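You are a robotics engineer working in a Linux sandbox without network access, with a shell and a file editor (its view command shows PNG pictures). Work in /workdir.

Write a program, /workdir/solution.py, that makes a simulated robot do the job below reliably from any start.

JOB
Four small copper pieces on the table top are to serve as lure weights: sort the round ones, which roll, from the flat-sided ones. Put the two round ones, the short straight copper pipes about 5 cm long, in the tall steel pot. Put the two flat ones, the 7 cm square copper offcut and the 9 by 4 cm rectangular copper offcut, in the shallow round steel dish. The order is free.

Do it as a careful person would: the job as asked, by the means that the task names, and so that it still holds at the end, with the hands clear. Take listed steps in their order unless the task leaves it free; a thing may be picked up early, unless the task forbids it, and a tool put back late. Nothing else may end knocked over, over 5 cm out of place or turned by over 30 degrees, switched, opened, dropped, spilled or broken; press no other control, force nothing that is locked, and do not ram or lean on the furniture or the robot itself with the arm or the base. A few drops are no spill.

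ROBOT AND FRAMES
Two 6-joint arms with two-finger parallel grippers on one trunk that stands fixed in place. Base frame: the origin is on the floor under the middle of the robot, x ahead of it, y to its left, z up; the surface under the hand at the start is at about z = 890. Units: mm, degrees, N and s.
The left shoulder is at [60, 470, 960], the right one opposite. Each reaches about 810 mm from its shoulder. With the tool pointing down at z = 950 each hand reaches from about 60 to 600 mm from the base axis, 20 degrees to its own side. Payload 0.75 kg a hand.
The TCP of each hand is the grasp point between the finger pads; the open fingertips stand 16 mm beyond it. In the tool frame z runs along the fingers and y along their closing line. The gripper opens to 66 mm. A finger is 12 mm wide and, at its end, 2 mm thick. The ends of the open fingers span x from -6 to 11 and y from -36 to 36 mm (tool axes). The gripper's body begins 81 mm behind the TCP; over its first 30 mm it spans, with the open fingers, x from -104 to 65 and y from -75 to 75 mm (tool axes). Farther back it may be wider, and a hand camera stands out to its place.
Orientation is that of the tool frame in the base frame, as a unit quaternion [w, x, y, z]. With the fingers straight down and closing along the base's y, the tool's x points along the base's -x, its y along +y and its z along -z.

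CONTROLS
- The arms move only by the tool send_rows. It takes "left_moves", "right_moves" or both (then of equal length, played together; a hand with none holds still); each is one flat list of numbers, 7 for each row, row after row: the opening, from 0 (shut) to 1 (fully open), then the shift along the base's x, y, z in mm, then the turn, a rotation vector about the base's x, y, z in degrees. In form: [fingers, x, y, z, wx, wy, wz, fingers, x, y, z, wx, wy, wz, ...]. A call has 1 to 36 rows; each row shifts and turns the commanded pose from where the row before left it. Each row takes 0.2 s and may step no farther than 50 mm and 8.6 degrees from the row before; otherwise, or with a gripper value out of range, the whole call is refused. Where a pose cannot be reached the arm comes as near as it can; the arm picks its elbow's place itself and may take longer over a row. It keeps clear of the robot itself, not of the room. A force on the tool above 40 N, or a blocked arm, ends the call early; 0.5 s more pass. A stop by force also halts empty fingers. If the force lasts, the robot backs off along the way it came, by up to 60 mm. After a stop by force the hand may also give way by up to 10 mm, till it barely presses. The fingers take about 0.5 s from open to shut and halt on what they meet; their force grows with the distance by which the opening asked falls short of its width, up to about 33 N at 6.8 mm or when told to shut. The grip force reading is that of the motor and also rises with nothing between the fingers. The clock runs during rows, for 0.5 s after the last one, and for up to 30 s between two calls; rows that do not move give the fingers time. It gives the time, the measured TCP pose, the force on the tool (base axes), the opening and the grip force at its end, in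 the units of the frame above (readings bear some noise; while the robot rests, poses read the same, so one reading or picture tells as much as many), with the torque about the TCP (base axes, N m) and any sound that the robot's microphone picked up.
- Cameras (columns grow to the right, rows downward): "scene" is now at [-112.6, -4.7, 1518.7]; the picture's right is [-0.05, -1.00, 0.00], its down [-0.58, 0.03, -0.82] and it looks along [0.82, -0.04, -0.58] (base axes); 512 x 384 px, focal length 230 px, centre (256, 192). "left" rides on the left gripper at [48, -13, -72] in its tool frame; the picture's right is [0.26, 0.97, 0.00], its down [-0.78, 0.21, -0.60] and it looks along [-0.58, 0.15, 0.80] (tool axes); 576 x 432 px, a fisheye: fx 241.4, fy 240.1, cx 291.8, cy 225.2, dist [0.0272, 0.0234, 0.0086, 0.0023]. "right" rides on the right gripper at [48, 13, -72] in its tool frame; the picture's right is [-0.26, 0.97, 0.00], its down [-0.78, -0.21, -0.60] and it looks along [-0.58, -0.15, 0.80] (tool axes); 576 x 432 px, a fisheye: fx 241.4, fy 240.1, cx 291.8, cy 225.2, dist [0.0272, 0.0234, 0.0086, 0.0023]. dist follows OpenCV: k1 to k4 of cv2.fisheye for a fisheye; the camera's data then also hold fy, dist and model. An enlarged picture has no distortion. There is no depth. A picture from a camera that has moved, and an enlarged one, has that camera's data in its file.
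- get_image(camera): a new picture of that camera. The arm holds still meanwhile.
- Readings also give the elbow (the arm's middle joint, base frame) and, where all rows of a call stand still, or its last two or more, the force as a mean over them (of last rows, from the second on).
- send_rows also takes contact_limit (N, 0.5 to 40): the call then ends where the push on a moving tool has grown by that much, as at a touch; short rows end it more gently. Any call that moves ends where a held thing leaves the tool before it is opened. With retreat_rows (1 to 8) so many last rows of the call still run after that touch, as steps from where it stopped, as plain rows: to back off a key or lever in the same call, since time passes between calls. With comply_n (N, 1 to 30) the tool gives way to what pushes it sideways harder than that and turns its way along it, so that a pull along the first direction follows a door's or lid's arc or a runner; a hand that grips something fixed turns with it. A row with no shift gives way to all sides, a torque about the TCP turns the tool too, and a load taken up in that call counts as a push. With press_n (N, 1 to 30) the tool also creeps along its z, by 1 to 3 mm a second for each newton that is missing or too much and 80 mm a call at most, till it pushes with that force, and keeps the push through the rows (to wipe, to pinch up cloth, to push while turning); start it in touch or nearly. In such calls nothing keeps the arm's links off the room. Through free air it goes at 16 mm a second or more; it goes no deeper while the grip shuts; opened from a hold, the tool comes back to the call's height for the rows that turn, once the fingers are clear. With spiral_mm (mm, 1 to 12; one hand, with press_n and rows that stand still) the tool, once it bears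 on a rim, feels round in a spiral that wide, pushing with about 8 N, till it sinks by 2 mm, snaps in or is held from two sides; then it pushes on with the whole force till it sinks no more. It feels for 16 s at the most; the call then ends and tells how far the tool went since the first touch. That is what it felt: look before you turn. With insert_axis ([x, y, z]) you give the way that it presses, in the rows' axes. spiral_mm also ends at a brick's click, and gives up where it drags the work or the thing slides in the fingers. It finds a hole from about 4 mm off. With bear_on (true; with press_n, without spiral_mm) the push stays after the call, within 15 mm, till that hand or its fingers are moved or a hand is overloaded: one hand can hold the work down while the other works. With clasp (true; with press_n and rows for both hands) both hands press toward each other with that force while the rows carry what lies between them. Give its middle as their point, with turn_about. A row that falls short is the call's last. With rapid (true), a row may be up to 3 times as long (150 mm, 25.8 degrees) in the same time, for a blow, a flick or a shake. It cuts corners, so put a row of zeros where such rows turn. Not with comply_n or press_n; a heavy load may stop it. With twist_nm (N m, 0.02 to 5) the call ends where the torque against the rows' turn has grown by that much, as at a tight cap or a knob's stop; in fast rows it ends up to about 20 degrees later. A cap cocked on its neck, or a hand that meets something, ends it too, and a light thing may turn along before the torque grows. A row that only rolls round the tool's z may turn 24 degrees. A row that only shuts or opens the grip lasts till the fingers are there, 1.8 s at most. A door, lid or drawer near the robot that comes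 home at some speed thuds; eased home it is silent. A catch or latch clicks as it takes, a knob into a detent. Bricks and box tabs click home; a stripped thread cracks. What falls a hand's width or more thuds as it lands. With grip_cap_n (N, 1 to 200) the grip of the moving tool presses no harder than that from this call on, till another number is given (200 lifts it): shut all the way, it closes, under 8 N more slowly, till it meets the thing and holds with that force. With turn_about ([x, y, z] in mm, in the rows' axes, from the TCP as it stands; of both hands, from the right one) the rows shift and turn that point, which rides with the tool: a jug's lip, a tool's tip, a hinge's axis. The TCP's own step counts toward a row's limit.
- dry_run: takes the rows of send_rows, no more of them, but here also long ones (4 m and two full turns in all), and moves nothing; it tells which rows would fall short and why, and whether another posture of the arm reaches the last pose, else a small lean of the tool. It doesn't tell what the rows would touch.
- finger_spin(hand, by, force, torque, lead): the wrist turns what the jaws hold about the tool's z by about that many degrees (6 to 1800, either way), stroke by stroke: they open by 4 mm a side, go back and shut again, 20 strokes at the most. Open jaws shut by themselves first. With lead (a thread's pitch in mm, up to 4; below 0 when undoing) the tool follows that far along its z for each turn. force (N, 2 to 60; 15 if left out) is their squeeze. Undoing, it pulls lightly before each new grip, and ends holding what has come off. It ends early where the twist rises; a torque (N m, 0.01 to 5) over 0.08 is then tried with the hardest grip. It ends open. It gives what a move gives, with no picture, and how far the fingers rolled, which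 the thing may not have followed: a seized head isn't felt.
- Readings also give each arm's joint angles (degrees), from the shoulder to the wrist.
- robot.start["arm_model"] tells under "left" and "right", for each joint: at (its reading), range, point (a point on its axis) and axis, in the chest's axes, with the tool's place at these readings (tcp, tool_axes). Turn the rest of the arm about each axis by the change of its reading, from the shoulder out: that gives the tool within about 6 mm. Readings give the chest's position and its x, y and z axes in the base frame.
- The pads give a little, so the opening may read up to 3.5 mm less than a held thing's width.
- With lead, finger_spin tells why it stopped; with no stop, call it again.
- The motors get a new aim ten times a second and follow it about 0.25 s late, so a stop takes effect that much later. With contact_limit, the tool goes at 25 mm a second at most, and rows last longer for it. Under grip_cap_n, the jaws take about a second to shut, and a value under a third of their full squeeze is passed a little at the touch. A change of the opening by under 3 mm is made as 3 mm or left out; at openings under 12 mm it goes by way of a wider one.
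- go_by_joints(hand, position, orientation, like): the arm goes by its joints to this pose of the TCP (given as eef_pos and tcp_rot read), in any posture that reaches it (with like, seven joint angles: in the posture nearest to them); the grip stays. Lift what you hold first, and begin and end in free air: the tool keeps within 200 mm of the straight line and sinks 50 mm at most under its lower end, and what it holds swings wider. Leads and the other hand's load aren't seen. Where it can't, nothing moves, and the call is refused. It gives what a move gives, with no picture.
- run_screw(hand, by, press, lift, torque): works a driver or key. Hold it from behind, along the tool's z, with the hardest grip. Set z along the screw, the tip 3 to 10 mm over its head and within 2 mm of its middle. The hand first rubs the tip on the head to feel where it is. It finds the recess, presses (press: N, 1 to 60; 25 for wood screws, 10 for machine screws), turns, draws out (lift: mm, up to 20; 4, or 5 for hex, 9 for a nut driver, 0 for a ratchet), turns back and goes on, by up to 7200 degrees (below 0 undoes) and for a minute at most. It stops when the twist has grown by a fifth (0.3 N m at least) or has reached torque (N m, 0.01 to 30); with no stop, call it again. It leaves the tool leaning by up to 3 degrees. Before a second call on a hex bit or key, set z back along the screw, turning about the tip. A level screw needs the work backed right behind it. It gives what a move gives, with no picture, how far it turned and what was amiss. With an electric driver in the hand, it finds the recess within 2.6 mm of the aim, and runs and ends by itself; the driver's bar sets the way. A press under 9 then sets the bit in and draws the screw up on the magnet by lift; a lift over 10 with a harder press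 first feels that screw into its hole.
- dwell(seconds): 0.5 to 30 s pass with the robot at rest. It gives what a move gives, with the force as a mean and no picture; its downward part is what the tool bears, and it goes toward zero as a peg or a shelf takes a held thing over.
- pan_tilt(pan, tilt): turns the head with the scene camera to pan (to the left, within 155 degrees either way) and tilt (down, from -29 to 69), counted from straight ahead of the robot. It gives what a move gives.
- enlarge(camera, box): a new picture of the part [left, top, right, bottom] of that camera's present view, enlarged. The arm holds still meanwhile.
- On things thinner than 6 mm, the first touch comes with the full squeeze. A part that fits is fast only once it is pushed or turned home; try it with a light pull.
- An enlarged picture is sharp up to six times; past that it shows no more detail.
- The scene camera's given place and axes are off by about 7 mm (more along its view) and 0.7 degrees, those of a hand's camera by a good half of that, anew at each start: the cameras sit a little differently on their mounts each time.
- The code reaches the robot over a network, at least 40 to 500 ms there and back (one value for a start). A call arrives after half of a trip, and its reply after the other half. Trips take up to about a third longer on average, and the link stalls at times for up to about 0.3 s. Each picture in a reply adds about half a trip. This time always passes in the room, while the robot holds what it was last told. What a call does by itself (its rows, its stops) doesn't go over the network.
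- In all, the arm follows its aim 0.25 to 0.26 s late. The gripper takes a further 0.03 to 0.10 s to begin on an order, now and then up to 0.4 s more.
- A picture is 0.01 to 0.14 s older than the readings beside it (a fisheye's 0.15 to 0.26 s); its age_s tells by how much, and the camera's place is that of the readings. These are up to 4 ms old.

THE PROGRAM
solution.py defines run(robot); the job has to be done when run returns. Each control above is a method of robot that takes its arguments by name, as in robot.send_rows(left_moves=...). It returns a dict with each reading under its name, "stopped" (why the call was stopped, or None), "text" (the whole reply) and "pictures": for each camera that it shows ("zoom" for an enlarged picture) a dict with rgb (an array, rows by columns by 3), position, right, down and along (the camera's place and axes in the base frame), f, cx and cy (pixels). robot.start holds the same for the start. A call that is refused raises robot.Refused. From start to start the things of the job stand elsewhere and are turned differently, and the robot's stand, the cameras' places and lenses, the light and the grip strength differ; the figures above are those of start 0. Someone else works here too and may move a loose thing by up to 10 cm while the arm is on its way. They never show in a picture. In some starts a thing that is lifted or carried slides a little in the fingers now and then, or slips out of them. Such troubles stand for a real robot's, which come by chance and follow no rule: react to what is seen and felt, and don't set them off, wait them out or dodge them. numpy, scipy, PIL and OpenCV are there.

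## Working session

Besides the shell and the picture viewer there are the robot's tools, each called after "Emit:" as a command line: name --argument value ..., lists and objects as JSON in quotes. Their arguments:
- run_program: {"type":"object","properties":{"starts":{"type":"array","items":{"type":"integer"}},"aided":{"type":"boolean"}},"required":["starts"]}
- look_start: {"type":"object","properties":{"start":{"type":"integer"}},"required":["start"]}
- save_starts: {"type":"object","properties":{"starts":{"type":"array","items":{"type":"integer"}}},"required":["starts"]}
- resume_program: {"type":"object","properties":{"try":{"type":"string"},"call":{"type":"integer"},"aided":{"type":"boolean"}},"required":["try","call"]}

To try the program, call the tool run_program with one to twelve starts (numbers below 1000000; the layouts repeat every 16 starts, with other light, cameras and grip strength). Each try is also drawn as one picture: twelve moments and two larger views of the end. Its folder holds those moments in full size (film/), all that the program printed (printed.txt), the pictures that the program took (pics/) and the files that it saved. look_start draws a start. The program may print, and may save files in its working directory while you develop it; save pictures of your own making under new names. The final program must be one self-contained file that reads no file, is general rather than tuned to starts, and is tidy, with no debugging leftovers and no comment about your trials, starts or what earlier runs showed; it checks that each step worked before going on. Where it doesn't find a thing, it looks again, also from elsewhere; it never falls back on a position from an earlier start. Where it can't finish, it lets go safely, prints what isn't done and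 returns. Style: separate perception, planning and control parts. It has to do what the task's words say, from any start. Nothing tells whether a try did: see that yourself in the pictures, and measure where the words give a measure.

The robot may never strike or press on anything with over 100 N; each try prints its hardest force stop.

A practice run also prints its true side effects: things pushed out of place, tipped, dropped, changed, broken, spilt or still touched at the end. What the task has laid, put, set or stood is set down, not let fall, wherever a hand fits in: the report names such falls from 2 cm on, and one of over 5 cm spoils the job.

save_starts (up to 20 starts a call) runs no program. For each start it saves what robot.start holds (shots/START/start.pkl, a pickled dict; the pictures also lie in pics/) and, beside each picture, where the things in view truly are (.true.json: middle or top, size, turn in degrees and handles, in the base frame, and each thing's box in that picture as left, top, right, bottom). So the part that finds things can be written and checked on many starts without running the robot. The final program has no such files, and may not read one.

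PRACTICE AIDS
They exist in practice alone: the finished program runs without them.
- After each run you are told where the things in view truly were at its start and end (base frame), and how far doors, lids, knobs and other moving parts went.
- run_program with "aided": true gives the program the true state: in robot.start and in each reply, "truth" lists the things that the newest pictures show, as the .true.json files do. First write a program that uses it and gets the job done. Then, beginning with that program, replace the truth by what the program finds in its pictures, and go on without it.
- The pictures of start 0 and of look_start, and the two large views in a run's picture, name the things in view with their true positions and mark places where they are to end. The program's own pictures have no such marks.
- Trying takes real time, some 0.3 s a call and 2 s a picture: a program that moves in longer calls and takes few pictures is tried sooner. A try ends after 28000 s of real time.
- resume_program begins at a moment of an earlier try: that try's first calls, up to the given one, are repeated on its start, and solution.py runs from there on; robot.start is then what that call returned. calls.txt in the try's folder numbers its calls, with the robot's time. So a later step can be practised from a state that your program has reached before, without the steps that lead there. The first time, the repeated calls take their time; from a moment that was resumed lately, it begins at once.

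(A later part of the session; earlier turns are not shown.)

```bash
cd /workdir; wc -l src/*; cat dev/build.py; cat dev/mt6.py; ps aux | grep python | head
```

```text
  222 src/a_geometry.py
  181 src/b_outlines.py
  205 src/c_things.py
  133 src/d_handeye.py
  102 src/da_lookout.py
    8 src/doc.txt
  120 src/e_kinematics.py
  249 src/f_planning.py
   91 src/fa_sheets.py
  173 src/fb_pushes.py
  156 src/g_arm.py
  289 src/h_hand.py
  144 src/i_job.py
 2073 total
"""python3 dev/build.py [final]: joins src into solution.py; `final` drops the log lines."""
import glob,sys,ast
DOC=open('/workdir/src/doc.txt').read()
body=''.join(open(f).read().rstrip('\n')+'\n\n\n' for f in sorted(glob.glob('/workdir/src/[a-z]*_*.py'))).rstrip('\n')+'\n'
if 'final' in sys.argv:
    lines=body.split('\n'); drop=set()
    for n in ast.walk(ast.parse(body)):
        if isinstance(n,ast.Expr) and isinstance(n.value,ast.Call) and getattr(n.value.func,'id','')=='log': drop|=set(range(n.lineno-1,n.end_lineno))
    body='\n'.join(l for i,l in enumerate(lines) if i not in drop); compile(body,'s','exec')
else:
    body+='''

np.set_printoptions(precision=1,suppress=True,linewidth=200)
_L=[None]; _F=open('log.txt','w')
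_init=Link.__init__; _call=Link.call
def _i(s,r): _init(s,r); s.n=0; _L[0]=s
def _c(s,name,**k):
    s.n+=1; r=_call(s,name,**k)
    if r.get('stopped') or 'thud' in r.get('text','') or 'sound' in r.get('text',''): log('TEXT',r.get('stopped'),'|',[l for l in r['text'].split(chr(10)) if 'thud' in l or 'sound' in l])
    return r
Link.__init__=_i; Link.call=_c
def log(*a,keep=None):
    if keep is None: return print("%3d"%_L[0].n,*a,file=_F,flush=True)
    import pickle
    v=keep[0]; pickle.dump((dict(v.__dict__,pose=(v.pose.p,v.pose.R),rgb=v.rgb.astype(np.uint8),blind=v.blind>.5),*keep[1:]),open("keep_%03d_%s.pkl"%(_L[0].n,keep[1]),"wb"))
'''
    for extra in sys.argv[1:]: body+=open(extra).read()
open('/workdir/solution.py','w').write(DOC+body)
from mt import *
N=mod('/workdir/dev/new.py'); rng=np.random.default_rng(0); k=0; D=[]
for run in ['028','027','026','025','023','022','020']:
  for s,side,js in cases([run]):
    V=[load(j,N) for j in js[:5]]; n=nominal(side,N); ref=S.locate_mount(V,n,65.9); k+=1
    for i in range(2):
        m=N.locate_mount(V[:4],n.twisted(np.r_[rng.normal(0,.4,3),rng.normal(0,.1,3)]),65.9)
        if m is None or ref is None or np.linalg.norm(tipshift(m,ref))>1.5: print(run,s,side,None if m is None or ref is None else tipshift(m,ref))
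        else: D.append(np.linalg.norm(tipshift(m,ref)))
print(k,np.percentile(D,[50,90,100]))
agent     8549  0.0  0.0   4320  2648 ?        S    12:24   0:00 grep python
```

```bash
cd /workdir; python3 dev/build.py final; wc solution.py; sed -n 1,520p solution.py
```

```text
 2057 11014 94560 solution.py
"""Sorts four copper pieces: the two pipes into the tall pot, the two flat offcuts into the shallow dish.

The head camera finds the firebrick, the vessels and the pieces by their outlines. Each hand camera finds
its own place against the brick's grain, which corrects the soft arm's readings. Pipes are picked from
above and let go as deep in the pot as the hand fits. Sheets are pushed by their rims part way over the
brick's edge, taken by their faces and laid flat in the dish. The scene is surveyed anew before every
step, and a piece counts as sorted only once a camera has seen it in its vessel.
"""
import copy
from collections import Counter
from dataclasses import dataclass, field, replace

import cv2
import numpy as np
from scipy.optimize import least_squares
from scipy.spatial.distance import cdist
from scipy.spatial.transform import Rotation

# ----------------------------------------------------------------------------
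# Sizes of the things and of the hand (mm, degrees)
# ----------------------------------------------------------------------------
TABLE_Z = 890.0
BRICK_SIZE = np.array([229.0, 114.0, 32.0])
BRICK_ROUNDING = 2.8
BRICK_Z = TABLE_Z + BRICK_SIZE[2]
PIPE_RADIUS, PIPE_LENGTH = 7.5, 45.5
SHEET_THICKNESS = 1.0
SHEET_CORNERS = {"square offcut": np.array([[35, 35, 0], [-5, 25, 0], [-35, -35, 0], [35, -35, 0]], float),
                 "rectangular offcut": np.array([[40.5, 15, 0], [-45, 20, 0], [-45, -20, 0], [45, -15, 0]])}


@dataclass(frozen=True)
class Vessel:
    name: str
    rim_radius: float
    wall_radius: float
    floor_radius: float
    rim_z: float
    floor_z: float


POT = Vessel("pot", 69.0, 65.0, 63.0, TABLE_Z + 115, TABLE_Z + 4)
DISH = Vessel("dish", 75.0, 70.0, 63.0, TABLE_Z + 42, TABLE_Z + 14)

FULL_GAP = 66.0
TIP = np.array([4.0, 0.0, 16.0])  # middle between the fingertips, tool frame
TIP_HALF_WIDTH = 5.0
X, Y, Z = np.eye(3)


class Trouble(Exception):
    """A step could not be done or did not work."""


# ----------------------------------------------------------------------------
# Geometry
# ----------------------------------------------------------------------------
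def unit(v):
    v = np.asarray(v, float)
    return v / np.linalg.norm(v, axis=-1, keepdims=True)


def level(v):
    return np.asarray(v, float) * [1, 1, 0]


def turn(vector):
    return Rotation.from_rotvec(np.asarray(vector, float), degrees=True).as_matrix()


def spin(angle):
    c, s = np.cos(np.radians(angle)), np.sin(np.radians(angle))
    return np.array([[c, -s, 0], [s, c, 0], [0, 0, 1]])


def pitch(angle):
    c, s = np.cos(np.radians(angle)), np.sin(np.radians(angle))
    return np.array([[c, 0, s], [0, 1, 0], [-s, 0, c]])


def turn_of(matrix):
    return Rotation.from_matrix(matrix).as_rotvec(degrees=True)


def heading(yaw):
    a = np.radians(yaw)
    return np.stack([np.cos(a), np.sin(a), np.zeros_like(a)], -1)


def yaw_of(v):
    return np.degrees(np.arctan2(v[1], v[0]))


def wrap(angle, period=360.0):
    return (angle + period / 2) % period - period / 2


def tool_axes(pointing, closing):
    z = unit(pointing)
    y = unit(closing - z * (closing @ z))
    return np.column_stack([np.cross(y, z), y, z])


def leaning(direction, lean):
    """Downward direction that leans by some degrees toward a level direction."""
    a = np.radians(lean)
    return unit(level(direction)) * np.sin(a) - Z * np.cos(a)


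def span(low, high, step):
    return np.linspace(low, high, int(round((high - low) / step)) + 1)


def lattice(*axes):
    return np.stack(np.meshgrid(*axes, indexing="ij"), -1).reshape(-1, len(axes))


def inset(corners, points):
    """How far points lie inside a level convex polygon that runs anticlockwise; below zero outside."""
    inward = np.cross(Z, unit(np.roll(corners, -1, 0) - corners))
    return np.min(np.sum((np.asarray(points)[..., None, :] - corners) * inward, -1), -1)


def chord(corners, point, way):
    """How far a level convex polygon reaches from a point in it, in a given direction."""
    outward = np.cross(unit(np.roll(corners, -1, 0) - corners), Z)
    facing = outward @ way > 1e-6
    return np.min(np.sum((corners - point) * outward, -1)[facing] / (outward @ way)[facing])


@dataclass
class Pose:
    p: np.ndarray
    R: np.ndarray

    @staticmethod
    def placing(local, point, R):
        """The pose with axes R that has its point `local` at `point`."""
        return Pose(point - R @ local, R)

    def __matmul__(self, other):
        return Pose(self.at(other.p), self.R @ other.R)

    def at(self, local):
        return np.asarray(local) @ self.R.T + self.p

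    def local(self, point):
        return (np.asarray(point) - self.p) @ self.R

    def inverse(self):
        return Pose(-self.p @ self.R, self.R.T)

    def shifted(self, shift):
        return Pose(self.p + shift, self.R)

    def twisted(self, twist, pivot=None):
        """Shifted by twist[:3] and turned by twist[3:] about the pivot."""
        pivot = self.p if pivot is None else pivot
        R = turn(twist[3:])
        return Pose(pivot + R @ (self.p - pivot) + twist[:3], R @ self.R)

    def twist_to(self, other):
        return np.r_[other.p - self.p, turn_of(other.R @ self.R.T)]

    def toward(self, other, share):
        return self.twisted(share * self.twist_to(other))


class View:
    """A picture with the camera that took it."""

    def __init__(self, picture):
        axes = np.column_stack([picture["right"], picture["down"], picture["along"]])
        self.pose = Pose(np.array(picture["position"], float), Rotation.from_matrix(axes).as_matrix())
        self.focal = np.array([picture["f"], picture.get("fy", picture["f"])])
        self.centre = np.array([picture["cx"], picture["cy"]])
        self.fisheye = picture.get("dist")
        self.rgb = np.asarray(picture["rgb"], np.float32)
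        self.size = np.array(self.rgb.shape[1::-1])
        self.blind = np.zeros(self.rgb.shape[:2], np.float32)

    def placed(self, pose):
        view = copy.copy(self)
        view.pose = pose
        return view

    def project(self, points):
        c = self.pose.local(points)
        if self.fisheye is None:
            return c[..., :2] / np.maximum(c[..., 2:], 1e-6) * self.focal + self.centre - 0.5
        r = np.hypot(c[..., 0], c[..., 1]) + 1e-9
        angle = np.arctan2(r, c[..., 2])
        bent = angle * np.polyval([*self.fisheye[::-1], 1], angle ** 2)
        return c[..., :2] * (bent / r)[..., None] * self.focal + self.centre

    def normals(self, points, tangents, outward):
        """Pixels of points on an outline, and its normals there toward the side of `outward`."""
        uv = self.project(points)
        along = self.project(points + 0.1 * tangents) - uv
        normal = unit(along[..., ::-1] * [1, -1] + 1e-12)
        side = np.sum((self.project(points + 0.1 * outward) - uv) * normal, -1, keepdims=True)
        return uv, normal * np.where(side < 0, -1, 1)

    def along_rays(self, points, height):
        """Where the lines of sight to some points cross a level plane."""
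        eye = self.pose.p
        return eye + (points - eye) * (eye[2] - height) / (eye[2] - points[..., 2:])

    def hide(self, points):
        """Marks the part of the picture that a convex body with these points covers."""
        points = points[unit(self.pose.local(points))[:, 2] > 0.2]
        if len(points) > 2:
            cv2.fillConvexPoly(self.blind, cv2.convexHull(np.round(self.project(points)).astype(np.int32)), 1.0)

    def shows(self, uv, margin=3):
        return np.all((uv > margin) & (uv < self.size - 1 - margin), -1) & (sample(self.blind, uv) < 0.5)


def sample(image, uv):
    """Values of an image at pixel positions of any array shape."""
    flat = np.asarray(uv, np.float32).reshape(-1, 2)
    padded = np.pad(flat, ((0, -len(flat) % 1024), (0, 0))).reshape(-1, 1024, 2)
    values = cv2.remap(image, padded, None, cv2.INTER_LINEAR, borderMode=cv2.BORDER_REPLICATE)
    return values.reshape(-1, *image.shape[2:])[:len(flat)].reshape(uv.shape[:-1] + image.shape[2:])


def blur(image, sigma):
    return cv2.GaussianBlur(image, (0, 0), sigma)


# ----------------------------------------------------------------------------
# Perception: finding things of known shape by their outlines
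# ----------------------------------------------------------------------------
# A shape is a function of the eye's place in the thing's own frame. It gives the outline that is
# seen from there: an array of points, their tangents and their outward directions.
def straight_edge(middle, tangent, outward, length, step=2.0):
    points = middle + span(-length / 2 + step, length / 2 - step, step)[:, None] * tangent
    return np.array([points, np.broadcast_to(tangent, points.shape), np.broadcast_to(outward, points.shape)])


def round_edge(centre, first, second, radius, angles):
    c, s, _ = heading(angles).T[..., None]
    outward = c * first + s * second
    return np.array([centre + radius * outward, c * second - s * first, outward])


def sides(size):
    """Outward direction, tangent, distance from the middle and length of a rectangle's sides."""
    return [(sign * out, tangent, depth / 2, length) for sign in (1, -1)
            for out, tangent, depth, length in ((X, Y, size[0], size[1]), (Y, X, size[1], size[0]))]


def sheet_shape(corners):
    edges = [straight_edge((a + b) / 2, unit(b - a), np.cross(unit(b - a), Z), np.linalg.norm(b - a))
             for a, b in zip(corners, np.roll(corners, -1, 0))]
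    return lambda eye: np.hstack(edges)


def brick_shape(eye):
    edges = []
    for out, tangent, distance, length in sides(BRICK_SIZE):
        depth = BRICK_SIZE[2] - BRICK_ROUNDING if eye @ out > distance else BRICK_ROUNDING
        core = out * (distance - BRICK_ROUNDING) - Z * depth
        grazed = unit(np.cross(tangent, eye - core))
        edges.append(straight_edge(core + grazed * np.copysign(BRICK_ROUNDING, grazed @ out), tangent, out,
                                   length - 6, 3.0))
    return np.hstack(edges)


def pipe_shape(eye):
    facing = unit(eye * [0, 1, 1])
    across = np.cross(facing, X)
    near = X * np.copysign(PIPE_LENGTH / 2, eye[0])
    return np.hstack([straight_edge(across * PIPE_RADIUS, X, across, PIPE_LENGTH),
                      straight_edge(-across * PIPE_RADIUS, X, -across, PIPE_LENGTH),
                      with_outward(round_edge(near, facing, across, PIPE_RADIUS, span(-80, 80, 16)), -near),
                      with_outward(round_edge(near, facing, across, PIPE_RADIUS, span(100, 260, 16)), near),
                      with_outward(round_edge(-near, facing, across, PIPE_RADIUS, span(-80, 80, 16)), -near)])


def with_outward(edge, outward):
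    edge[2] = unit(outward)
    return edge


def vessel_shape(vessel):
    def shape(eye):
        across = unit(np.cross(Z, eye))
        height = vessel.rim_z - TABLE_Z
        walls = [straight_edge(out * vessel.wall_radius - Z * height / 2, Z, out, height - 24, 4.0)
                 for out in (across, -across) if np.linalg.norm(level(eye)) > 4 * vessel.rim_radius]
        return np.hstack([round_edge(np.zeros(3), X, Y, vessel.rim_radius, span(0, 357, 3)), *walls])
    return shape


def outline_of(shape, pose, view):
    points, tangents, outward = shape(pose.local(view.pose.p))
    return pose.at(points), tangents @ pose.R.T, outward @ pose.R.T


def tones(rgb):
    """Lightness, redness and yellowness, on a scale that a change of light only shifts."""
    return np.log(rgb + 12) @ np.array([[0.3, 2.5, 0.5], [0.5, -2.5, 0.5], [0.2, 0, -1]], np.float32)


def edge_directions(image, faint):
    """Two channels, the cosine and sine of twice the direction across each edge; zero where there is none."""
    gx, gy = (cv2.Sobel(image, cv2.CV_32F, *order, scale=1 / 8) for order in ((1, 0), (0, 1)))
    xx, yy, xy = (gx * gx).sum(-1), (gy * gy).sum(-1), (gx * gy).sum(-1)
    return np.stack([xx - yy, 2 * xy], -1) / (xx + yy + faint ** 2)[..., None]


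def doubled(normals):
    return np.stack([normals[..., 0] ** 2 - normals[..., 1] ** 2, 2 * normals[..., 0] * normals[..., 1]], -1)


def search_level(view, shape, centre, half, step, yaws, count, body=None, colour=None):
    """The likeliest poses of a shape that lies level at the height of `centre`, within `half` of it.

    With `body`, points on the thing, it counts too how much their tones have its `colour`.
    """
    rows, columns = (np.arange(-h, h, step) for h in half[::-1])
    grid = centre + np.stack(np.broadcast_arrays(columns, rows[:, None], 0), -1)
    uv = view.project(grid)
    pixels = np.linalg.norm(view.project(centre + Y * step) - view.project(centre))
    flat = sample(blur(tones(view.rgb), max(0.4 * pixels, 0.5)), uv)
    layers = [*np.moveaxis(edge_directions(flat, 0.05), -1, 0)] + ([] if body is None else [colour(flat)])
    layers = [blur((layer * view.shows(uv)).astype(np.float32), 0.6) for layer in layers]
    eye = view.pose.p - centre

    def flattened(points):
        return (eye + (points - eye) * eye[2] / (eye[2] - points[:, 2:]))[:, :2] / step

    def mean_over(layer, cells, weights):
        reach = int(np.abs(cells).max()) + 2
        kernel = np.zeros((2 * reach + 1, 2 * reach + 1), np.float32)
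        np.add.at(kernel, tuple(np.round(cells + reach).astype(int).T[::-1]), weights / len(cells))
        return cv2.filter2D(layer, -1, kernel, borderType=cv2.BORDER_CONSTANT)

    best, best_yaw = np.full(grid.shape[:2], -1.0), np.zeros(grid.shape[:2])
    for yaw in yaws:
        points, tangents, _ = shape(eye @ spin(yaw)) @ spin(yaw).T
        cells = flattened(points)
        across = doubled(unit((flattened(points + tangents) - cells)[:, ::-1] * [1, -1] + 1e-9))
        score = mean_over(layers[0], cells, across[:, 0]) + mean_over(layers[1], cells, across[:, 1])
        if body is not None:
            score += 0.5 * mean_over(layers[2], flattened(body @ spin(yaw).T), 1.0)
        best, best_yaw = np.maximum(best, score), np.where(score > best, yaw, best_yaw)
    poses = []
    for _ in range(count):
        cell = np.unravel_index(best.argmax(), best.shape)
        poses.append(Pose(grid[cell], spin(best_yaw[cell])))
        best[np.linalg.norm(grid - grid[cell], axis=-1) < 8 * step] = -1
    return poses


def softened(errors, scale):
    """Errors whose squares add up to a cost that outliers hardly change."""
    return scale * np.sign(errors) * np.sqrt(np.log1p((errors / scale) ** 2))


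def nudged(pose, change):
    return Pose(pose.p + [change[0], change[1], 0], spin(change[2]) @ pose.R)


class Edges:
    """The edges in one picture, to which outlines are fitted."""

    def __init__(self, view):
        self.view = view
        self.tones = blur(tones(view.rgb), 0.8)
        self.directions = edge_directions(self.tones, 0.025).astype(np.float32)

    def tones_at(self, points):
        return sample(self.tones, self.view.project(points))

    def nearest(self, uv, normal, reach, inner_tone=None):
        """The strongest edge within reach along each normal, and a weight for it."""
        offsets = span(-reach, reach, 0.25)[:, None, None]
        trials = uv + offsets * normal
        step = np.linalg.norm(sample(self.tones, trials + normal) - sample(self.tones, trials - normal), axis=-1)
        weight = np.clip(np.sum(sample(self.directions, trials) * doubled(normal), -1), 0, 1)
        if inner_tone is not None:
            unlike = (sample(self.tones, trials - 3 * normal) - inner_tone) / [0.6, 0.4, 0.4]
            weight = weight * np.exp(-np.sum(unlike ** 2, -1))
        strength = np.sqrt(step) * weight * (1 - 0.3 * (offsets[..., 0] / reach) ** 2)
        best = strength.argmax(0), np.arange(len(uv))
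        return trials[best], weight[best] * self.view.shows(uv)

    def fit(self, shape, pose, reaches, inner_tone=None, changed=nudged):
        """Moves a pose onto the edges by three numbers that `changed` applies to it."""
        for reach in reaches:
            outline = outline_of(shape, pose, self.view)
            uv, normal = self.view.normals(*outline)
            found, weight = self.nearest(uv, normal, reach, inner_tone)
            points = pose.local(outline[0])

            def misfit(change):
                errors = np.sum((self.view.project(changed(pose, change).at(points)) - found) * normal, -1)
                return np.r_[softened(errors, reach / 4) * weight, change / 10]

            pose = changed(pose, least_squares(misfit, np.zeros(3), max_nfev=8).x)
        return pose

    def support(self, shape, pose):
        """How well edges run along the outline, from -1 to 1; up to half of it may be out of sight."""
        uv, normal = self.view.normals(*outline_of(shape, pose, self.view))
        shown = self.view.shows(uv)
        return np.sum(sample(self.directions, uv)[shown] * doubled(normal[shown])) / max(shown.sum(), len(uv) / 2)


# ----------------------------------------------------------------------------
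# Perception: the brick, the pot, the dish and the copper pieces
# ----------------------------------------------------------------------------
def ramp(value, low, high):
    return np.clip((value - low) / (high - low), 0, 1)


class PipeKind:
    """A pipe's frame lies at its middle, with x along it."""

    name, thickness = "pipe", 2 * PIPE_RADIUS
    rise = PIPE_RADIUS + SHEET_THICKNESS  # it may lie on a sheet
    step, yaws, least_support, least_score = 0.8, span(0, 176, 4), 0.58, 1.07
    shape = staticmethod(pipe_shape)
    corners = np.array([[1, 1, 0], [-1, 1, 0], [-1, -1, 0], [1, -1, 0]]) * [PIPE_LENGTH / 2, PIPE_RADIUS, 0]
    body = lattice(span(-18, 18, 3), span(-6, 6, 2), [0])
    hull = np.vstack([round_edge(X * x, Y, Z, PIPE_RADIUS, span(0, 315, 45))[0]
                      for x in np.linspace(-PIPE_LENGTH / 2, PIPE_LENGTH / 2, 5)])

    @staticmethod
    def colour(tone):
        """How much a tone, counted from the brick's, looks like pipe and not like its redder mirror image."""
        coppery = np.maximum(ramp(tone[..., 1], 0, 0.15), 0.7 * ramp(tone[..., 0], 0, 0.2))
        return coppery - ramp(tone[..., 1], 0.6, 1.1) * (0.5 + 1.5 * ramp(-tone[..., 0], 0.6, 1.1))


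class SheetKind:
    """A sheet's frame lies on its top face, at its centre of weight."""

    thickness = rise = SHEET_THICKNESS
    step, yaws, least_support, least_score = 1.5, span(0, 356, 4), 0.55, 1.03

    def __init__(self, name, corners):
        moments = cv2.moments(corners[:, :2].astype(np.float32))
        self.name = name
        self.corners = corners - np.array([moments["m10"], moments["m01"], 0]) / moments["m00"]
        self.shape = sheet_shape(self.corners)
        self.hull = np.vstack([self.corners, self.shape(None)[0]])
        grid = lattice(span(-54, 54, 3), span(-54, 54, 3), [0])
        self.body = grid[inset(self.corners, grid) > 2]

    @staticmethod
    def colour(tone):
        """How much a tone, counted from the brick's, looks like copper sheet."""
        return ramp(tone[..., 1], 0, 0.3)


PIPE = PipeKind()
SHEETS = [SheetKind(name, face) for name, corners in SHEET_CORNERS.items()
          for face in (corners, corners[::-1] * [1, -1, 1])]  # either side up


@dataclass(eq=False)
class Piece:
    """A copper piece; its pose is in the base frame, or in the tool frame while it is held."""

    kind: object
    pose: Pose

    @property
    def hull(self):
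        return self.pose.at(self.kind.hull)

    @property
    def corners(self):
        return self.pose.at(self.kind.corners)


@dataclass
class Scene:
    brick: Pose  # middle of the top; x along the brick, y away from the robot
    vessels: dict  # middle of each rim
    copper_in_dish: float  # square millimetres
    pipes: list = field(default_factory=list)
    sheets: list = field(default_factory=list)

    @property
    def pieces(self):
        return self.pipes + self.sheets

    def missing(self, wanted):
        return wanted - Counter(piece.kind.name for piece in self.pieces)

    def ground(self, points):
        """The height of what a piece would lie on at each point."""
        height = np.where(self.within_brick(points) > -5, BRICK_Z, TABLE_Z)
        for vessel, rim in self.vessels.items():
            height = np.where(np.linalg.norm(level(points - rim), axis=-1) < vessel.rim_radius, vessel.floor_z, height)
        return height

    def covered(self, points):
        """Which points of the brick's top lie under or close by a piece."""
        covered = np.zeros(points.shape[:-1], bool)
        for sheet in self.sheets:
            covered |= inset(sheet.corners, points) > -3
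        for pipe in self.pipes:
            covered |= np.linalg.norm(points - pipe.pose.p, axis=-1) < 25
        return covered

    def within_brick(self, points):
        """How far points lie inside the brick's outline."""
        return np.min(BRICK_SIZE[:2] / 2 - np.abs(self.brick.local(points)[..., :2]), -1)


def brick_tone(edges, brick):
    """The colour of the brick's clean top, which the colour of copper is judged against."""
    top = edges.tones_at(brick_grid(brick, 4.0, -5)).reshape(-1, 3)
    return np.median(top[top[:, 0] > np.median(top[:, 0])], 0)
```

```bash
cd /workdir; sed -n 520,1100p solution.py
```

```text
def level_camera(view, brick):
    """The head camera's error, as a pose in its own frame, that shows in the brick's known size and height."""
    edges, changes = Edges(view), np.zeros(9)
    tone = brick_tone(edges, brick) - [0.2, 0, 0]
    outline = brick_shape(brick.local(view.pose.p))
    doubt = np.array([8, 8, 12, 1, 1, 1, 100, 100, 100])

    def changed(v):
        return Pose(v[:3], turn(v[3:6])), nudged(brick, v[6:])

    for reach in (18, 8, 3, 2):
        error, pose = changed(changes)
        uv, normal = view.placed(view.pose @ error).normals(*outline_of(lambda _: outline, pose, view))
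        found, weight = edges.nearest(uv, normal, reach, tone)

        def misfit(v):
            error, pose = changed(v)
            errors = np.sum((view.placed(view.pose @ error).project(pose.at(outline[0])) - found) * normal, -1)
            return np.r_[softened(errors, reach / 3) * weight, v / doubt * reach / 2]

        changes = least_squares(misfit, changes).x
    return changed(changes)


def find_brick(view, centre, half):
    edges = Edges(view)
    guesses = search_level(view, brick_shape, centre + Z * (BRICK_Z - centre[2]), half, 3.0, span(-180, -5, 5), 4)
    brick = max((edges.fit(brick_shape, guess, (2, 1.5)) for guess in guesses),
                key=lambda pose: edges.support(brick_shape, pose))
    return brick if edges.support(brick_shape, brick) > 0.7 else None


def find_vessel(view, vessel, centre, half, taken=()):
    """The middle of a vessel's rim; rims that the picture shows at the `taken` points are passed over."""
    edges, shape = Edges(view), vessel_shape(vessel)
    rims = [edges.fit(shape, guess, (2, 1.5))
            for guess in search_level(view, shape, centre + Z * (vessel.rim_z - centre[2]), half, 2.5, [0], 5)]
    rims = [rim for rim in rims if edges.support(shape, rim) > 0.55
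            and all(unit(rim.p - view.pose.p) @ unit(point - view.pose.p) < np.cos(0.06) for point in taken)]
    return max(rims, key=lambda rim: edges.support(shape, rim)).p if rims else None


def fit_rim(view, vessel, rim):
    """The middle of a rim that a nearby camera shows about where it is expected, or None."""
    edges, shape = Edges(view), vessel_shape(vessel)
    fits = [edges.fit(shape, guess, (6, 3, 2), changed=Pose.shifted)
            for guess in [Pose(rim, np.eye(3)), *search_level(view, shape, rim, (130, 130), 2.5, [0], 3)]]
    best = max(fits, key=lambda pose: edges.support(shape, pose))
    return best.p if edges.support(shape, best) > 0.5 and np.linalg.norm(best.p - rim) < 12 else None


def find_pieces(edges, kind, tone, centre, half, most=1, leniency=0.0):
    """Scores and pieces of a kind that lie on the level surface through `centre`, the best first."""
    def colour(seen):
        return kind.colour(seen - tone)

    found = []
    for guess in search_level(edges.view, kind.shape, centre + Z * kind.rise, half, kind.step, kind.yaws,
                              2 + 3 * most, kind.body, colour):
        pose = edges.fit(kind.shape, guess, (3 * kind.step, 2))
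        support = edges.support(kind.shape, pose)
        score = support + 0.5 * colour(edges.tones_at(pose.at(kind.body))).mean()
        if support > kind.least_support - leniency and score > kind.least_score - 2 * leniency:
            found.append((score, Piece(kind, pose)))
    return distinct(found)[:most]


def distinct(found):
    """Drops each find that lies where a better one does."""
    kept = []
    for score, piece in sorted(found, key=lambda find: -find[0]):
        body = level(piece.pose.at(piece.kind.body))
        if all(np.mean(cdist(body, level(other.pose.at(other.kind.body))).min(1) < 3) < 0.3 for _, other in kept):
            kept.append((score, piece))
    return kept


def disc(radius):
    points = lattice(span(-radius, radius, 1), span(-radius, radius, 1), [0])
    return points[np.linalg.norm(points, axis=1) < radius]


def copper_area(view, vessel, rim):
    """Square millimetres of a vessel's floor that are much redder than its steel."""
    redness = Edges(view).tones_at(level(rim) + Z * vessel.floor_z + disc(vessel.floor_radius - 5))[:, 1]
    return np.sum(redness > np.percentile(redness, 10) + 0.5)


def count_pipes(view, rim):
    """How many pipes' worth of copper a view through the pot's opening shows on its floor."""
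    floor = level(rim) + Z * (POT.floor_z + PIPE_RADIUS) + disc(POT.floor_radius - 2)
    in_opening = np.linalg.norm(view.along_rays(floor, rim[2]) - rim, axis=1) < POT.rim_radius - 6
    warmth = Edges(view).tones_at(floor)[in_opening & view.shows(view.project(floor))] @ [0, 0.4, 1]
    area = np.sum(warmth > np.median(warmth) + 0.25) if len(warmth) else 0
    return int(area / (2 * PIPE_RADIUS * PIPE_LENGTH) + 0.6)


# ----------------------------------------------------------------------------
# Perception: where a hand camera and its fingers truly are
# ----------------------------------------------------------------------------
def finger_outline(gap):
    """Points, tangents and outward directions of the finger edges that a hand camera sees."""
    points, tangents, outward = [], [], []
    for side in (1, -1):
        back = np.array([TIP[0] + TIP_HALF_WIDTH, side * (gap / 2 + 2.2), TIP[2]])
        inner = np.array([TIP[0] - TIP_HALF_WIDTH, side * gap / 2, TIP[2]])
        for start, tangent, lengths, out in (
                (back, [0.21, side * 0.41, -1], span(2, 40, 3), [1, side, 0]),
                (inner, [-0.35, side * 0.10, -1], span(2, 44, 3), [-1, -side, 0]),
                (inner, X, span(1.5, 8.5, 1), [0, -side, 1])):
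            points += [start + length * np.array(tangent) for length in lengths]
            tangents += [tangent] * len(lengths)
            outward += [out] * len(lengths)
    return np.array(points), np.array(tangents, float), np.array(outward, float)


def locate_mount(views, mount, gap):
    """The camera's pose in the tool frame, from the open fingers in some of its pictures."""
    points, tangents, outward = finger_outline(gap)
    greys = [blur(np.log(view.rgb.mean(-1) + 10), 0.8) for view in views]
    change = np.log(np.std([blur(view.rgb, 0.8) for view in views], 0).mean(-1) + 10)  # small on the fingers
    camera = views[0].placed(mount)
    _, normal = camera.normals(points, tangents, outward)

    def contrast(images, uv, reach):
        steps = [sample(image, uv + reach * normal) - sample(image, uv - reach * normal) for image in images]
        return np.mean(np.clip(steps, -0.2, 0.5), 0)

    shifts = lattice(*[span(-15, 15, 1.25)] * 3)
    outlines = camera.project(points - shifts[:, None])
    scores = contrast(greys, outlines, 2.5) + contrast([change], outlines, 2.5)
    twist = np.r_[shifts[scores.mean(-1).argmax()], 0, 0, 0]

    def pixels(twist):
        return camera.placed(mount.twisted(twist)).project(points)

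    for reach in (4, 3):
        trials = pixels(twist) + span(-reach, reach, 0.25)[:, None, None] * normal
        strength = contrast(greys, trials, 1.0)
        found = trials[strength.argmax(0), np.arange(len(points))]
        weight = np.clip(strength.max(0) / 0.3, 0, 1)

        def misfit(trial):
            return np.r_[softened(np.sum((pixels(trial) - found) * normal, -1), 1) * weight, 2 * trial[3:]]

        twist = least_squares(misfit, twist).x
    agreeing = (np.linalg.norm(pixels(twist) - found, axis=1) < 2) & (weight > 0.3)
    return mount.twisted(twist) if min(half.mean() for half in np.split(agreeing, 2)) > 0.45 else None


def brick_grid(brick, step, margin):
    half = BRICK_SIZE[:2] / 2 + margin
    u, v = np.meshgrid(np.arange(-half[0], half[0], step), np.arange(-half[1], half[1], step))
    return brick.at(np.stack([u, v, 0 * u], -1))


def texture(view, grid, fine, coarse):
    """The grain of the brick as seen on a grid, free of light and contrast."""
    green = np.log(sample(view.rgb[..., 1].copy(), view.project(grid)) + 10)
    grain = blur(green, fine) - blur(green, coarse)
    return grain / np.sqrt(blur(grain ** 2, 1.5 * coarse) + 0.008 ** 2)


def peak(scores):
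    """Sub-pixel place and height of the best score, or None if it lies on the border."""
    i, j = np.unravel_index(scores.argmax(), scores.shape)
    if not (0 < i < scores.shape[0] - 1 and 0 < j < scores.shape[1] - 1):
        return None
    offset = [0.5 * (a - c) / (a - 2 * b + c - 1e-9) for a, b, c in (scores[i - 1:i + 2, j], scores[i, j - 1:j + 2])]
    return np.add((i, j), offset), scores[i, j]


def align_roughly(view, reference, brick):
    """The camera pose that lays the whole brick over its picture from the head."""
    step, margin, search = 2.0, 10, 70
    wanted = texture(reference, brick_grid(brick, step, margin), 1, 6)
    grid = brick_grid(brick, step, margin + search)
    best = (-1, view.pose)
    for yaw, rise in lattice(span(-9, 9, 3), (-12, 0, 12)):
        pose = view.pose.twisted(np.r_[0, 0, rise, 0, 0, yaw], brick.p)
        found = peak(cv2.matchTemplate(texture(view.placed(pose), grid, 1, 6), wanted, cv2.TM_CCOEFF_NORMED))
        if found and found[1] > best[0]:
            row, column = found[0] * step - search
            best = (found[1], pose.shifted(-brick.R @ [column, row, 0]))
    return best[1]


def match_patches(view, reference, brick, covered, step, half, search):
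    """Points of the brick's bare top, the pixels that show them, and how well they match."""
    grid = brick_grid(brick, step, search * step)
    scale = (1.0, 4.0) if step < 1 else (0.9, 3.5)
    wanted, seen = texture(reference, grid, *scale), texture(view, grid, *scale)
    hidden, inside = covered(grid), view.shows(view.project(grid))
    edge = search + half + 2
    matches = []
    for i in np.linspace(edge, grid.shape[0] - edge - 1, 9).astype(int):
        for j in np.linspace(edge, grid.shape[1] - edge - 1, 19).astype(int):
            patch = np.s_[i - half:i + half + 1, j - half:j + half + 1]
            if hidden[patch].mean() > (0.1 if step < 1 else 0.5) or not inside[patch].all():
                continue
            window = seen[i - half - search:i + half + search + 1, j - half - search:j + half + search + 1]
            found = peak(cv2.matchTemplate(window, wanted[patch], cv2.TM_CCOEFF_NORMED))
            if found and found[1] > 0.3:
                row, column = (found[0] - search) * step
                matches.append([*grid[i, j], *view.project(grid[i, j] + brick.R @ [column, row, 0]), found[1]])
    matches = np.reshape(matches, (-1, 6))
    return matches[:, :3], matches[:, 3:5], matches[:, 5]


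def locate_camera(view, reference, brick, covered, rough):
    """A hand camera's true pose and the information matrix of its twist, from the brick's grain."""
    pose = align_roughly(view, reference, brick) if rough else view.pose
    for step, half, search, slack in ((1.0, 18, 16, 3.0), (1.0, 14, 7, 1.5), (0.5, 20, 5, 0.7)):
        points, uv, weight = match_patches(view.placed(pose), reference, brick, covered, step, half, search)
        if len(points) < 10:
            return None

        def misfit(twist):
            error = view.placed(pose.twisted(twist)).project(points) - uv
            return np.r_[(error * weight[:, None]).ravel(), twist[:3] / 20, twist[3:] / 5]

        fit = least_squares(misfit, np.zeros(6), loss="cauchy", f_scale=4 * slack)
        fit = least_squares(misfit, fit.x, loss="cauchy", f_scale=slack)
        pose = pose.twisted(fit.x)
    agreeing = np.linalg.norm(view.placed(pose).project(points) - uv, axis=1) < 1.0
    if agreeing.sum() < max(10, 0.5 * len(points)):
        return None
    return pose, fit.jac.T @ fit.jac


# ----------------------------------------------------------------------------
# Perception: surveys with the head camera
# ----------------------------------------------------------------------------
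WORK_CENTRE, WORK_HALF = np.array([480.0, 0.0, TABLE_Z]), (380, 520)
HEAD_POSES = ((0, 48), (20, 42), (-20, 42), (0, 58))  # pan, tilt


class Lookout:
    """Keeps the scene up to date."""

    def __init__(self, link):
        self.link = link
        self.error = None  # of the head camera, in its own frame
        self.head = self.wide = self.first_wide = None
        self.reference = None  # the picture of the brick that hand cameras are located against
        self.scene = None

    def corrected(self, view):
        return view if self.error is None else view.placed(view.pose @ self.error)

    def overview(self, head):
        if head != self.head:
            self.link.call("pan_tilt", pan=head[0], tilt=head[1])
            self.head = head
        self.wide = self.link.picture("scene")
        return self.corrected(self.wide)

    def close_up(self, point, half):
        wide = self.corrected(self.wide)
        reach = wide.size * np.clip(half * wide.focal[0] / wide.pose.local(point)[2] / wide.size[0], 1 / 12, 1 / 2)
        centre = np.clip(wide.project(point), reach, wide.size - reach)
        return self.corrected(self.link.enlarged("scene", [*(centre - reach), *(centre + reach)]))

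    def locate_brick(self):
        brick = find_brick(self.corrected(self.wide), WORK_CENTRE, WORK_HALF)
        if brick is None:
            return None
        view = self.close_up(brick.p, 155)
        if self.error is None:
            self.error, brick = level_camera(view, brick)
            view = self.corrected(view)
        edges = Edges(view)
        self.reference = view
        return edges.fit(brick_shape, brick, (8, 3, 2), brick_tone(edges, brick) - [0.2, 0, 0])

    def locate_vessel(self, vessel, taken=()):
        """The middle of a vessel's rim and a close-up of it, or None for both."""
        rim = find_vessel(self.corrected(self.wide), vessel, WORK_CENTRE, WORK_HALF, taken)
        if rim is None:
            return None, None
        view = self.close_up(rim - Z * (vessel.rim_z - TABLE_Z) / 3, 130)
        return Edges(view).fit(vessel_shape(vessel), Pose(rim, np.eye(3)), (10, 6, 3, 2)).p, view

    def survey(self):
        """Finds the brick and the vessels, turning the head if need be."""
        for head in HEAD_POSES:
            self.overview(head)
            brick = self.locate_brick()
            pot, _ = self.locate_vessel(POT)
            dish, view = self.locate_vessel(DISH, [] if pot is None else [pot])
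            if all(thing is not None for thing in (brick, pot, dish)):
                self.first_wide = self.first_wide or self.wide
                self.scene = Scene(brick, {POT: pot, DISH: dish}, copper_area(view, DISH, dish))
                return self.scene
        raise Trouble("the brick, the pot and the dish are not all to be seen")

    def find_on_brick(self, wanted):
        self.add_pieces(self.reference, self.scene.brick.p, wanted)

    def find_strays(self, wanted):
        """Looks for the pieces that are still missing wherever something coppery has turned up."""
        for place in self.reddened_places():
            if self.scene.missing(wanted):
                self.add_pieces(self.close_up(place, 150), place, wanted)

    def reddened_places(self):
        """The places off the brick that have grown most like copper since the first survey."""
        scene = self.scene
        grid = WORK_CENTRE + lattice(*(span(-half, half, 5) for half in WORK_HALF), [0])
        grid[:, 2] = scene.ground(grid)
        before, now = (Edges(self.corrected(view)).tones_at(grid) for view in (self.first_wide, self.wide))
        behind_brick = scene.within_brick(self.corrected(self.wide).along_rays(grid, BRICK_Z)) > -5
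        gain = np.where(behind_brick, 0, (now - before) @ [0.3, 1, 0])
        places = []
        while gain.max() > 0.25 and len(places) < 5:
            places.append(grid[gain.argmax()])
            gain[np.linalg.norm(grid - places[-1], axis=1) < 70] = 0
        return places

    def add_pieces(self, view, centre, wanted):
        """Adds to the scene the missing pieces that a picture shows on the level surface around a point."""
        scene, edges, tone = self.scene, Edges(view), brick_tone(Edges(self.reference), self.scene.brick)
        half = np.abs(scene.brick.R[:2, :2]) @ BRICK_SIZE[:2] / 2 + 52 if scene.within_brick(centre) > 0 else (100, 100)
        for kinds, pieces in (([PIPE], scene.pipes), (SHEETS, scene.sheets)):
            found = [find for kind in kinds if scene.missing(wanted)[kind.name]
                     for find in find_pieces(edges, kind, tone, centre, half, 2)]
            for _, piece in distinct([(np.inf, known) for known in pieces] + found)[len(pieces):]:
                ground = scene.ground(piece.pose.p)
                delivered = ground == (POT if piece.kind is PIPE else DISH).floor_z
                if scene.missing(wanted)[piece.kind.name] and abs(ground - centre[2]) < 2 and not delivered:
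                    pieces.append(piece)


# ----------------------------------------------------------------------------
# Planning: the arm's kinematics, with the errors that the hand camera has shown
# ----------------------------------------------------------------------------
class Kinematics:
    """Joints: waist, shoulder, elbow, forearm roll, wrist bend, tool roll; both arms counted alike."""

    MOVING = [0, 1, 3, 4, 5, 6]
    LEAST_ELBOW_BEND, LEAST_WRIST_BEND, JOINT_MARGIN = 17.0, 15.0, 5.0
    # joint offsets, sag of the joints, shift and tilt of the stand, shift and turn of the tool
    PRIOR = np.r_[1, 1, 1, 2.5, 2.5, 3, [0.7] * 5, 12, 12, 4, 0.6, 0.6, 0.6, [1.0] * 3, [0.5] * 3]

    def __init__(self, start, side):
        model = start["arm_model"][side]
        points = np.array(model["point"])
        mirror = np.sign(model["axis"][0][2])
        self.signs = np.array([mirror, 1, 1, mirror, 1, mirror])
        self.shoulder = points[1] + start["chest position"]
        upper = points[3] - points[1]
        self.upper, self.fore = np.linalg.norm(upper), np.linalg.norm(points[5] - points[3])
        self.hand = np.linalg.norm(model["tcp"] - points[5])
        outward = unit(level(points[5] - points[1]))
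        self.crook = np.degrees(np.arctan2(upper @ outward, upper[2])) - model["at"][1]
        self.limits = np.array(model["range"])[self.MOVING] + [self.JOINT_MARGIN, -self.JOINT_MARGIN]
        self.limits[2, 0] = self.crook + self.LEAST_ELBOW_BEND
        self.limits[4, 0] = self.LEAST_WRIST_BEND
        self.errors = np.zeros(len(self.PRIOR))
        self.doubt = np.diag(self.PRIOR ** 2)
        self.last_seen = None

    def joints(self, reading):
        return np.array(reading)[self.MOVING] * self.signs

    def chain(self, q):
        """The tool's pose by the motors, a point on each joint's axis, and these axes."""
        waist = spin(q[0])
        elbow = self.shoulder + waist @ pitch(q[1] + self.crook)[:, 2] * self.upper
        fore = waist @ pitch(q[1] + q[2])
        wrist = elbow + fore[:, 2] * self.fore
        rolled = fore @ spin(q[3])
        R = rolled @ pitch(q[4]) @ spin(q[5])
        points = np.array([self.shoulder, self.shoulder, elbow, wrist, wrist, wrist])
        axes = np.array([Z, waist[:, 1], waist[:, 1], fore[:, 2], rolled[:, 1], R[:, 2]])
        return Pose(wrist + R[:, 2] * self.hand, R), points, axes

    def motor_pose(self, q):
        return self.chain(q)[0]

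    def motor_joints(self, pose):
        """Joint angles for a pose by the motors; the elbow is straight where it is out of reach."""
        arm = pose.p - pose.R[:, 2] * self.hand - self.shoulder
        cosine = (arm @ arm - self.upper ** 2 - self.fore ** 2) / (2 * self.upper * self.fore)
        bend = np.arccos(np.clip(cosine, -1, 1))
        shoulder = np.arctan2(np.hypot(arm[0], arm[1]), arm[2]) - np.arctan2(
            self.fore * np.sin(bend), self.upper + self.fore * np.cos(bend))
        q = [yaw_of(arm), np.degrees(shoulder) - self.crook, np.degrees(bend) + self.crook]
        W = (spin(q[0]) @ pitch(q[1] + q[2])).T @ pose.R
        wrist = [np.arctan2(W[1, 2], W[0, 2]), np.arccos(np.clip(W[2, 2], -1, 1)), np.arctan2(W[2, 1], -W[2, 0])]
        return np.r_[q, np.degrees(wrist)]

    def loads(self, q):
        """The torque of the arm's weight on each joint, as a share of its greatest."""
        pose, points, axes = self.chain(q)
        masses = (((points[1] + points[2]) / 2, 0.8, 1), ((points[2] + points[3]) / 2, 0.8, 2),
                  (pose.at([-8, 0, -110]), 0.9, 5))
        torque = np.zeros(6)
        for centre, mass, last in masses:
            torque[:last + 1] += mass * np.sum(np.cross(centre - points, -Z) * axes, -1)[:last + 1]
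        return torque / [1, 1000, 500, 80, 80, 80]

    def error_effects(self, q):
        """The twist of the tool for a unit of each error."""
        pose, points, axes = self.chain(q)

        def hinges(hinge_axes, hinge_points):
            return np.hstack([np.radians(np.cross(hinge_axes, pose.p - hinge_points)), hinge_axes])

        def slides(slide_axes):
            return np.hstack([slide_axes, np.zeros((3, 3))])

        joints = hinges(axes, points)
        return np.vstack([joints, (joints * self.loads(q)[:, None])[1:], slides(np.eye(3)),
                          hinges(np.eye(3), np.array([400, 0, BRICK_Z])),
                          slides(pose.R.T), hinges(pose.R.T, pose.at(TIP))]).T

    def true_pose(self, q):
        return self.motor_pose(q).twisted(self.error_effects(q) @ self.errors)

    def solve(self, pose):
        """Joint angles that truly give this pose."""
        q = self.motor_joints(pose)
        for _ in range(4):
            twist = self.error_effects(q) @ self.errors
            q = self.motor_joints(Pose(pose.p - twist[:3], turn(-twist[3:]) @ pose.R))
        return q

    def elbow_bend(self, q):
        return q[2] - self.crook

    def slack(self, q):
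        """Degrees to the nearest joint limit; below zero the angles cannot be used."""
        return min((q - self.limits[:, 0]).min(), (self.limits[:, 1] - q).min())

    def learn(self, q, seen, noise):
        """Takes in a true tool pose seen at these angles; False if it is past belief."""
        doubt = self.doubt.copy()
        if self.last_seen is not None:
            moved = min(np.abs(q - self.last_seen).max() / 30, 1)
            doubt[:6, :6] += np.diag([0.05, 0.08, 0.08, 0.15, 0.15, 0.15]) ** 2 * (0.1 + moved)
        effects = self.error_effects(q)
        surprise = self.motor_pose(q).twist_to(seen) - effects @ self.errors
        spread = effects @ doubt @ effects.T + noise + np.diag([0.3] * 3 + [0.1] * 3) ** 2
        if surprise @ np.linalg.solve(spread, surprise) > 150:
            return False
        gain = doubt @ effects.T @ np.linalg.inv(spread)
        self.errors = self.errors + gain @ surprise
        self.doubt = doubt - gain @ effects @ doubt
        self.last_seen = q
        return True


# ----------------------------------------------------------------------------
# Planning: room for the hand
# ----------------------------------------------------------------------------
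OTHER_THINGS_HEIGHT = 65.0  # kept free over parts of the table that are not looked at

EASY_ELBOW_BEND = 38.0  # with a straighter elbow the joints' friction reads as a large force on the tool


def box_points(*limits, step=12.0):
    axes = [np.linspace(low, high, int((high - low) / step) + 2) for low, high in limits]
    points = lattice(*axes)
    return points[np.any((points == points.min(0)) | (points == points.max(0)), -1)]


def finger_points(gap, side):
    depth = span(0, 92, 4)[:, None]
    front = np.interp(depth, [0, 54, 66, 74, 77], [9, 20, 27, 27, 17])
    back = np.interp(depth, [0, 68, 74, 77], [-1, -30, -30, -24])
    x = back + (front - back) * span(0, 1, 0.25)
    faces = (gap / 2 + 0.1 * depth, gap / 2 + np.interp(depth, [0, 61, 92], [2.2, 27, 28]))
    return np.vstack([np.stack(np.broadcast_arrays(x, side * y, TIP[2] - depth), -1).reshape(-1, 3) for y in faces])


HAND_BODY = np.vstack([box_points((-30, 18), (-75, 75), (-105, -76)), box_points((15, 65), (-26, 26), (-92, -68)),
                       box_points((-104, -58), (-25, 25), (-135, -98)),
                       box_points((-40, 40), (-40, 40), (-230, -105), step=30)])


def segment_distance(points, a, b):
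    share = np.clip((points - a) @ (b - a) / ((b - a) @ (b - a)), 0, 1)
    return np.linalg.norm(points - a - share[..., None] * (b - a), axis=-1)


def free_space(scene, points, ignored=None):
    """The distance from each point to the nearest thing."""
    known = scene.within_brick(points) > -200
    beyond = np.abs(scene.brick.local(points) + Z * BRICK_SIZE[2] / 2) - BRICK_SIZE / 2
    distances = [np.linalg.norm(np.maximum(beyond, 0), axis=-1) + np.minimum(beyond.max(-1), 0)]
    for vessel, rim in scene.vessels.items():
        section = np.stack([np.linalg.norm(level(points - rim), axis=-1), points[..., 2]], -1)
        foot, top = [vessel.floor_radius + 3, vessel.floor_z], [vessel.rim_radius - 2, vessel.rim_z - 2]
        distances.append(segment_distance(section, np.array(foot), np.array(top)) - (7 if vessel is POT else 3))
        within = section[..., 0] < vessel.rim_radius
        distances.append(np.where(within, points[..., 2] - vessel.floor_z, np.inf))
        known |= within
    for piece in scene.pieces:
        known |= np.linalg.norm(level(points - piece.pose.p), axis=-1) < 80
        if piece is ignored:
            continue
        if piece.kind is PIPE:
            ends = piece.pose.at([X * PIPE_LENGTH / 2, -X * PIPE_LENGTH / 2])
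            distances.append(segment_distance(points, *ends) - PIPE_RADIUS)
        else:
            distances.append(np.hypot(np.minimum(inset(piece.corners, points), 0), points[..., 2] - piece.pose.p[2]))
    return np.min([points[..., 2] - TABLE_Z - np.where(known, 0, OTHER_THINGS_HEIGHT), *distances], 0)


def tip_of(gap, finger):
    """The tip of one finger (+1 or -1) in the tool frame."""
    return TIP + Y * finger * gap / 2


@dataclass
class Move:
    """Poses that the tool runs through, with the gap of the fingers at each."""

    poses: list
    gaps: list
    cost: float


class Planner:
    """Chooses moves that one arm can make in a scene."""

    def __init__(self, kin, scene):
        self.kin, self.scene = kin, scene

    def outward(self, point):
        return unit(level(point - self.kin.shoulder))

    def clearance(self, pose, gap, load=None, ignored=None):
        """Room beyond the margins, which grow from the fingertips to the wrist."""
        points = np.vstack([finger_points(gap, 1), finger_points(gap, -1), HAND_BODY])
        margins = np.interp(TIP[2] - points[:, 2], [0, 35, 90], [1, 3, 8])
        if load is not None:
            points, margins = np.vstack([points, load.hull]), np.r_[margins, np.full(len(load.hull), -0.5)]
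        return np.min(free_space(self.scene, pose.at(points), ignored) - margins)

    def strain(self, poses):
        """Grows as the arm nears its limits or twists its wrist; infinite out of reach."""
        joints = [self.kin.solve(pose) for pose in poses]
        slack = min(self.kin.slack(q) for q in joints)
        if slack < 0 or np.abs(np.diff(joints, axis=0)).max(initial=0) > 90:
            return np.inf
        stretch = max(0, EASY_ELBOW_BEND - min(self.kin.elbow_bend(q) for q in joints))
        return max(0, 10 - slack) + 0.7 * stretch + max(q[5] ** 2 + q[3] ** 2 for q in joints) / 80 ** 2

    def best(self, moves, load=None, ignored=None):
        """The cheapest of some moves that the arm can reach and has room for, or None."""
        chosen = None
        for move in sorted(moves, key=lambda move: move.cost):
            if chosen and move.cost >= chosen.cost:
                break
            cost = move.cost + self.strain(move.poses)
            if cost < (chosen.cost if chosen else np.inf) and self.has_room(move, load, ignored):
                chosen = replace(move, cost=cost)
        return chosen

    def has_room(self, move, load, ignored):
        stations = list(zip(move.poses, move.gaps))
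        return all(self.clearance(a.toward(b, share), gap + share * (next_gap - gap), load, ignored) >= 0
                   for (a, gap), (b, next_gap) in zip(stations, stations[1:] or stations)
                   for share in (1, 0.75, 0.5, 0.25, 0))

    def route(self, start, goal, gap, load=None):
        """Joint angles to swing through in turn, rising over whatever is in the way."""
        end = self.kin.solve(goal)
        ends = [self.kin.true_pose(start), goal]
        least = min(12, *(self.clearance(pose, gap, load) for pose in ends)) - 2
        for rise in (0, 30, 60, 90, 130, 180):
            top = min(pose.p[2] for pose in ends) + rise
            corners = [start, *(self.raised(pose, top) for pose in ends if top > pose.p[2] + 10), end]
            if all(self.clearance(self.kin.true_pose(a + share * (b - a)), gap, load) >= least
                   for a, b in zip(corners, corners[1:])
                   for share in np.linspace(0, 1, int(np.abs(b - a).max() / 2) + 3)):
                return corners[1:]
```

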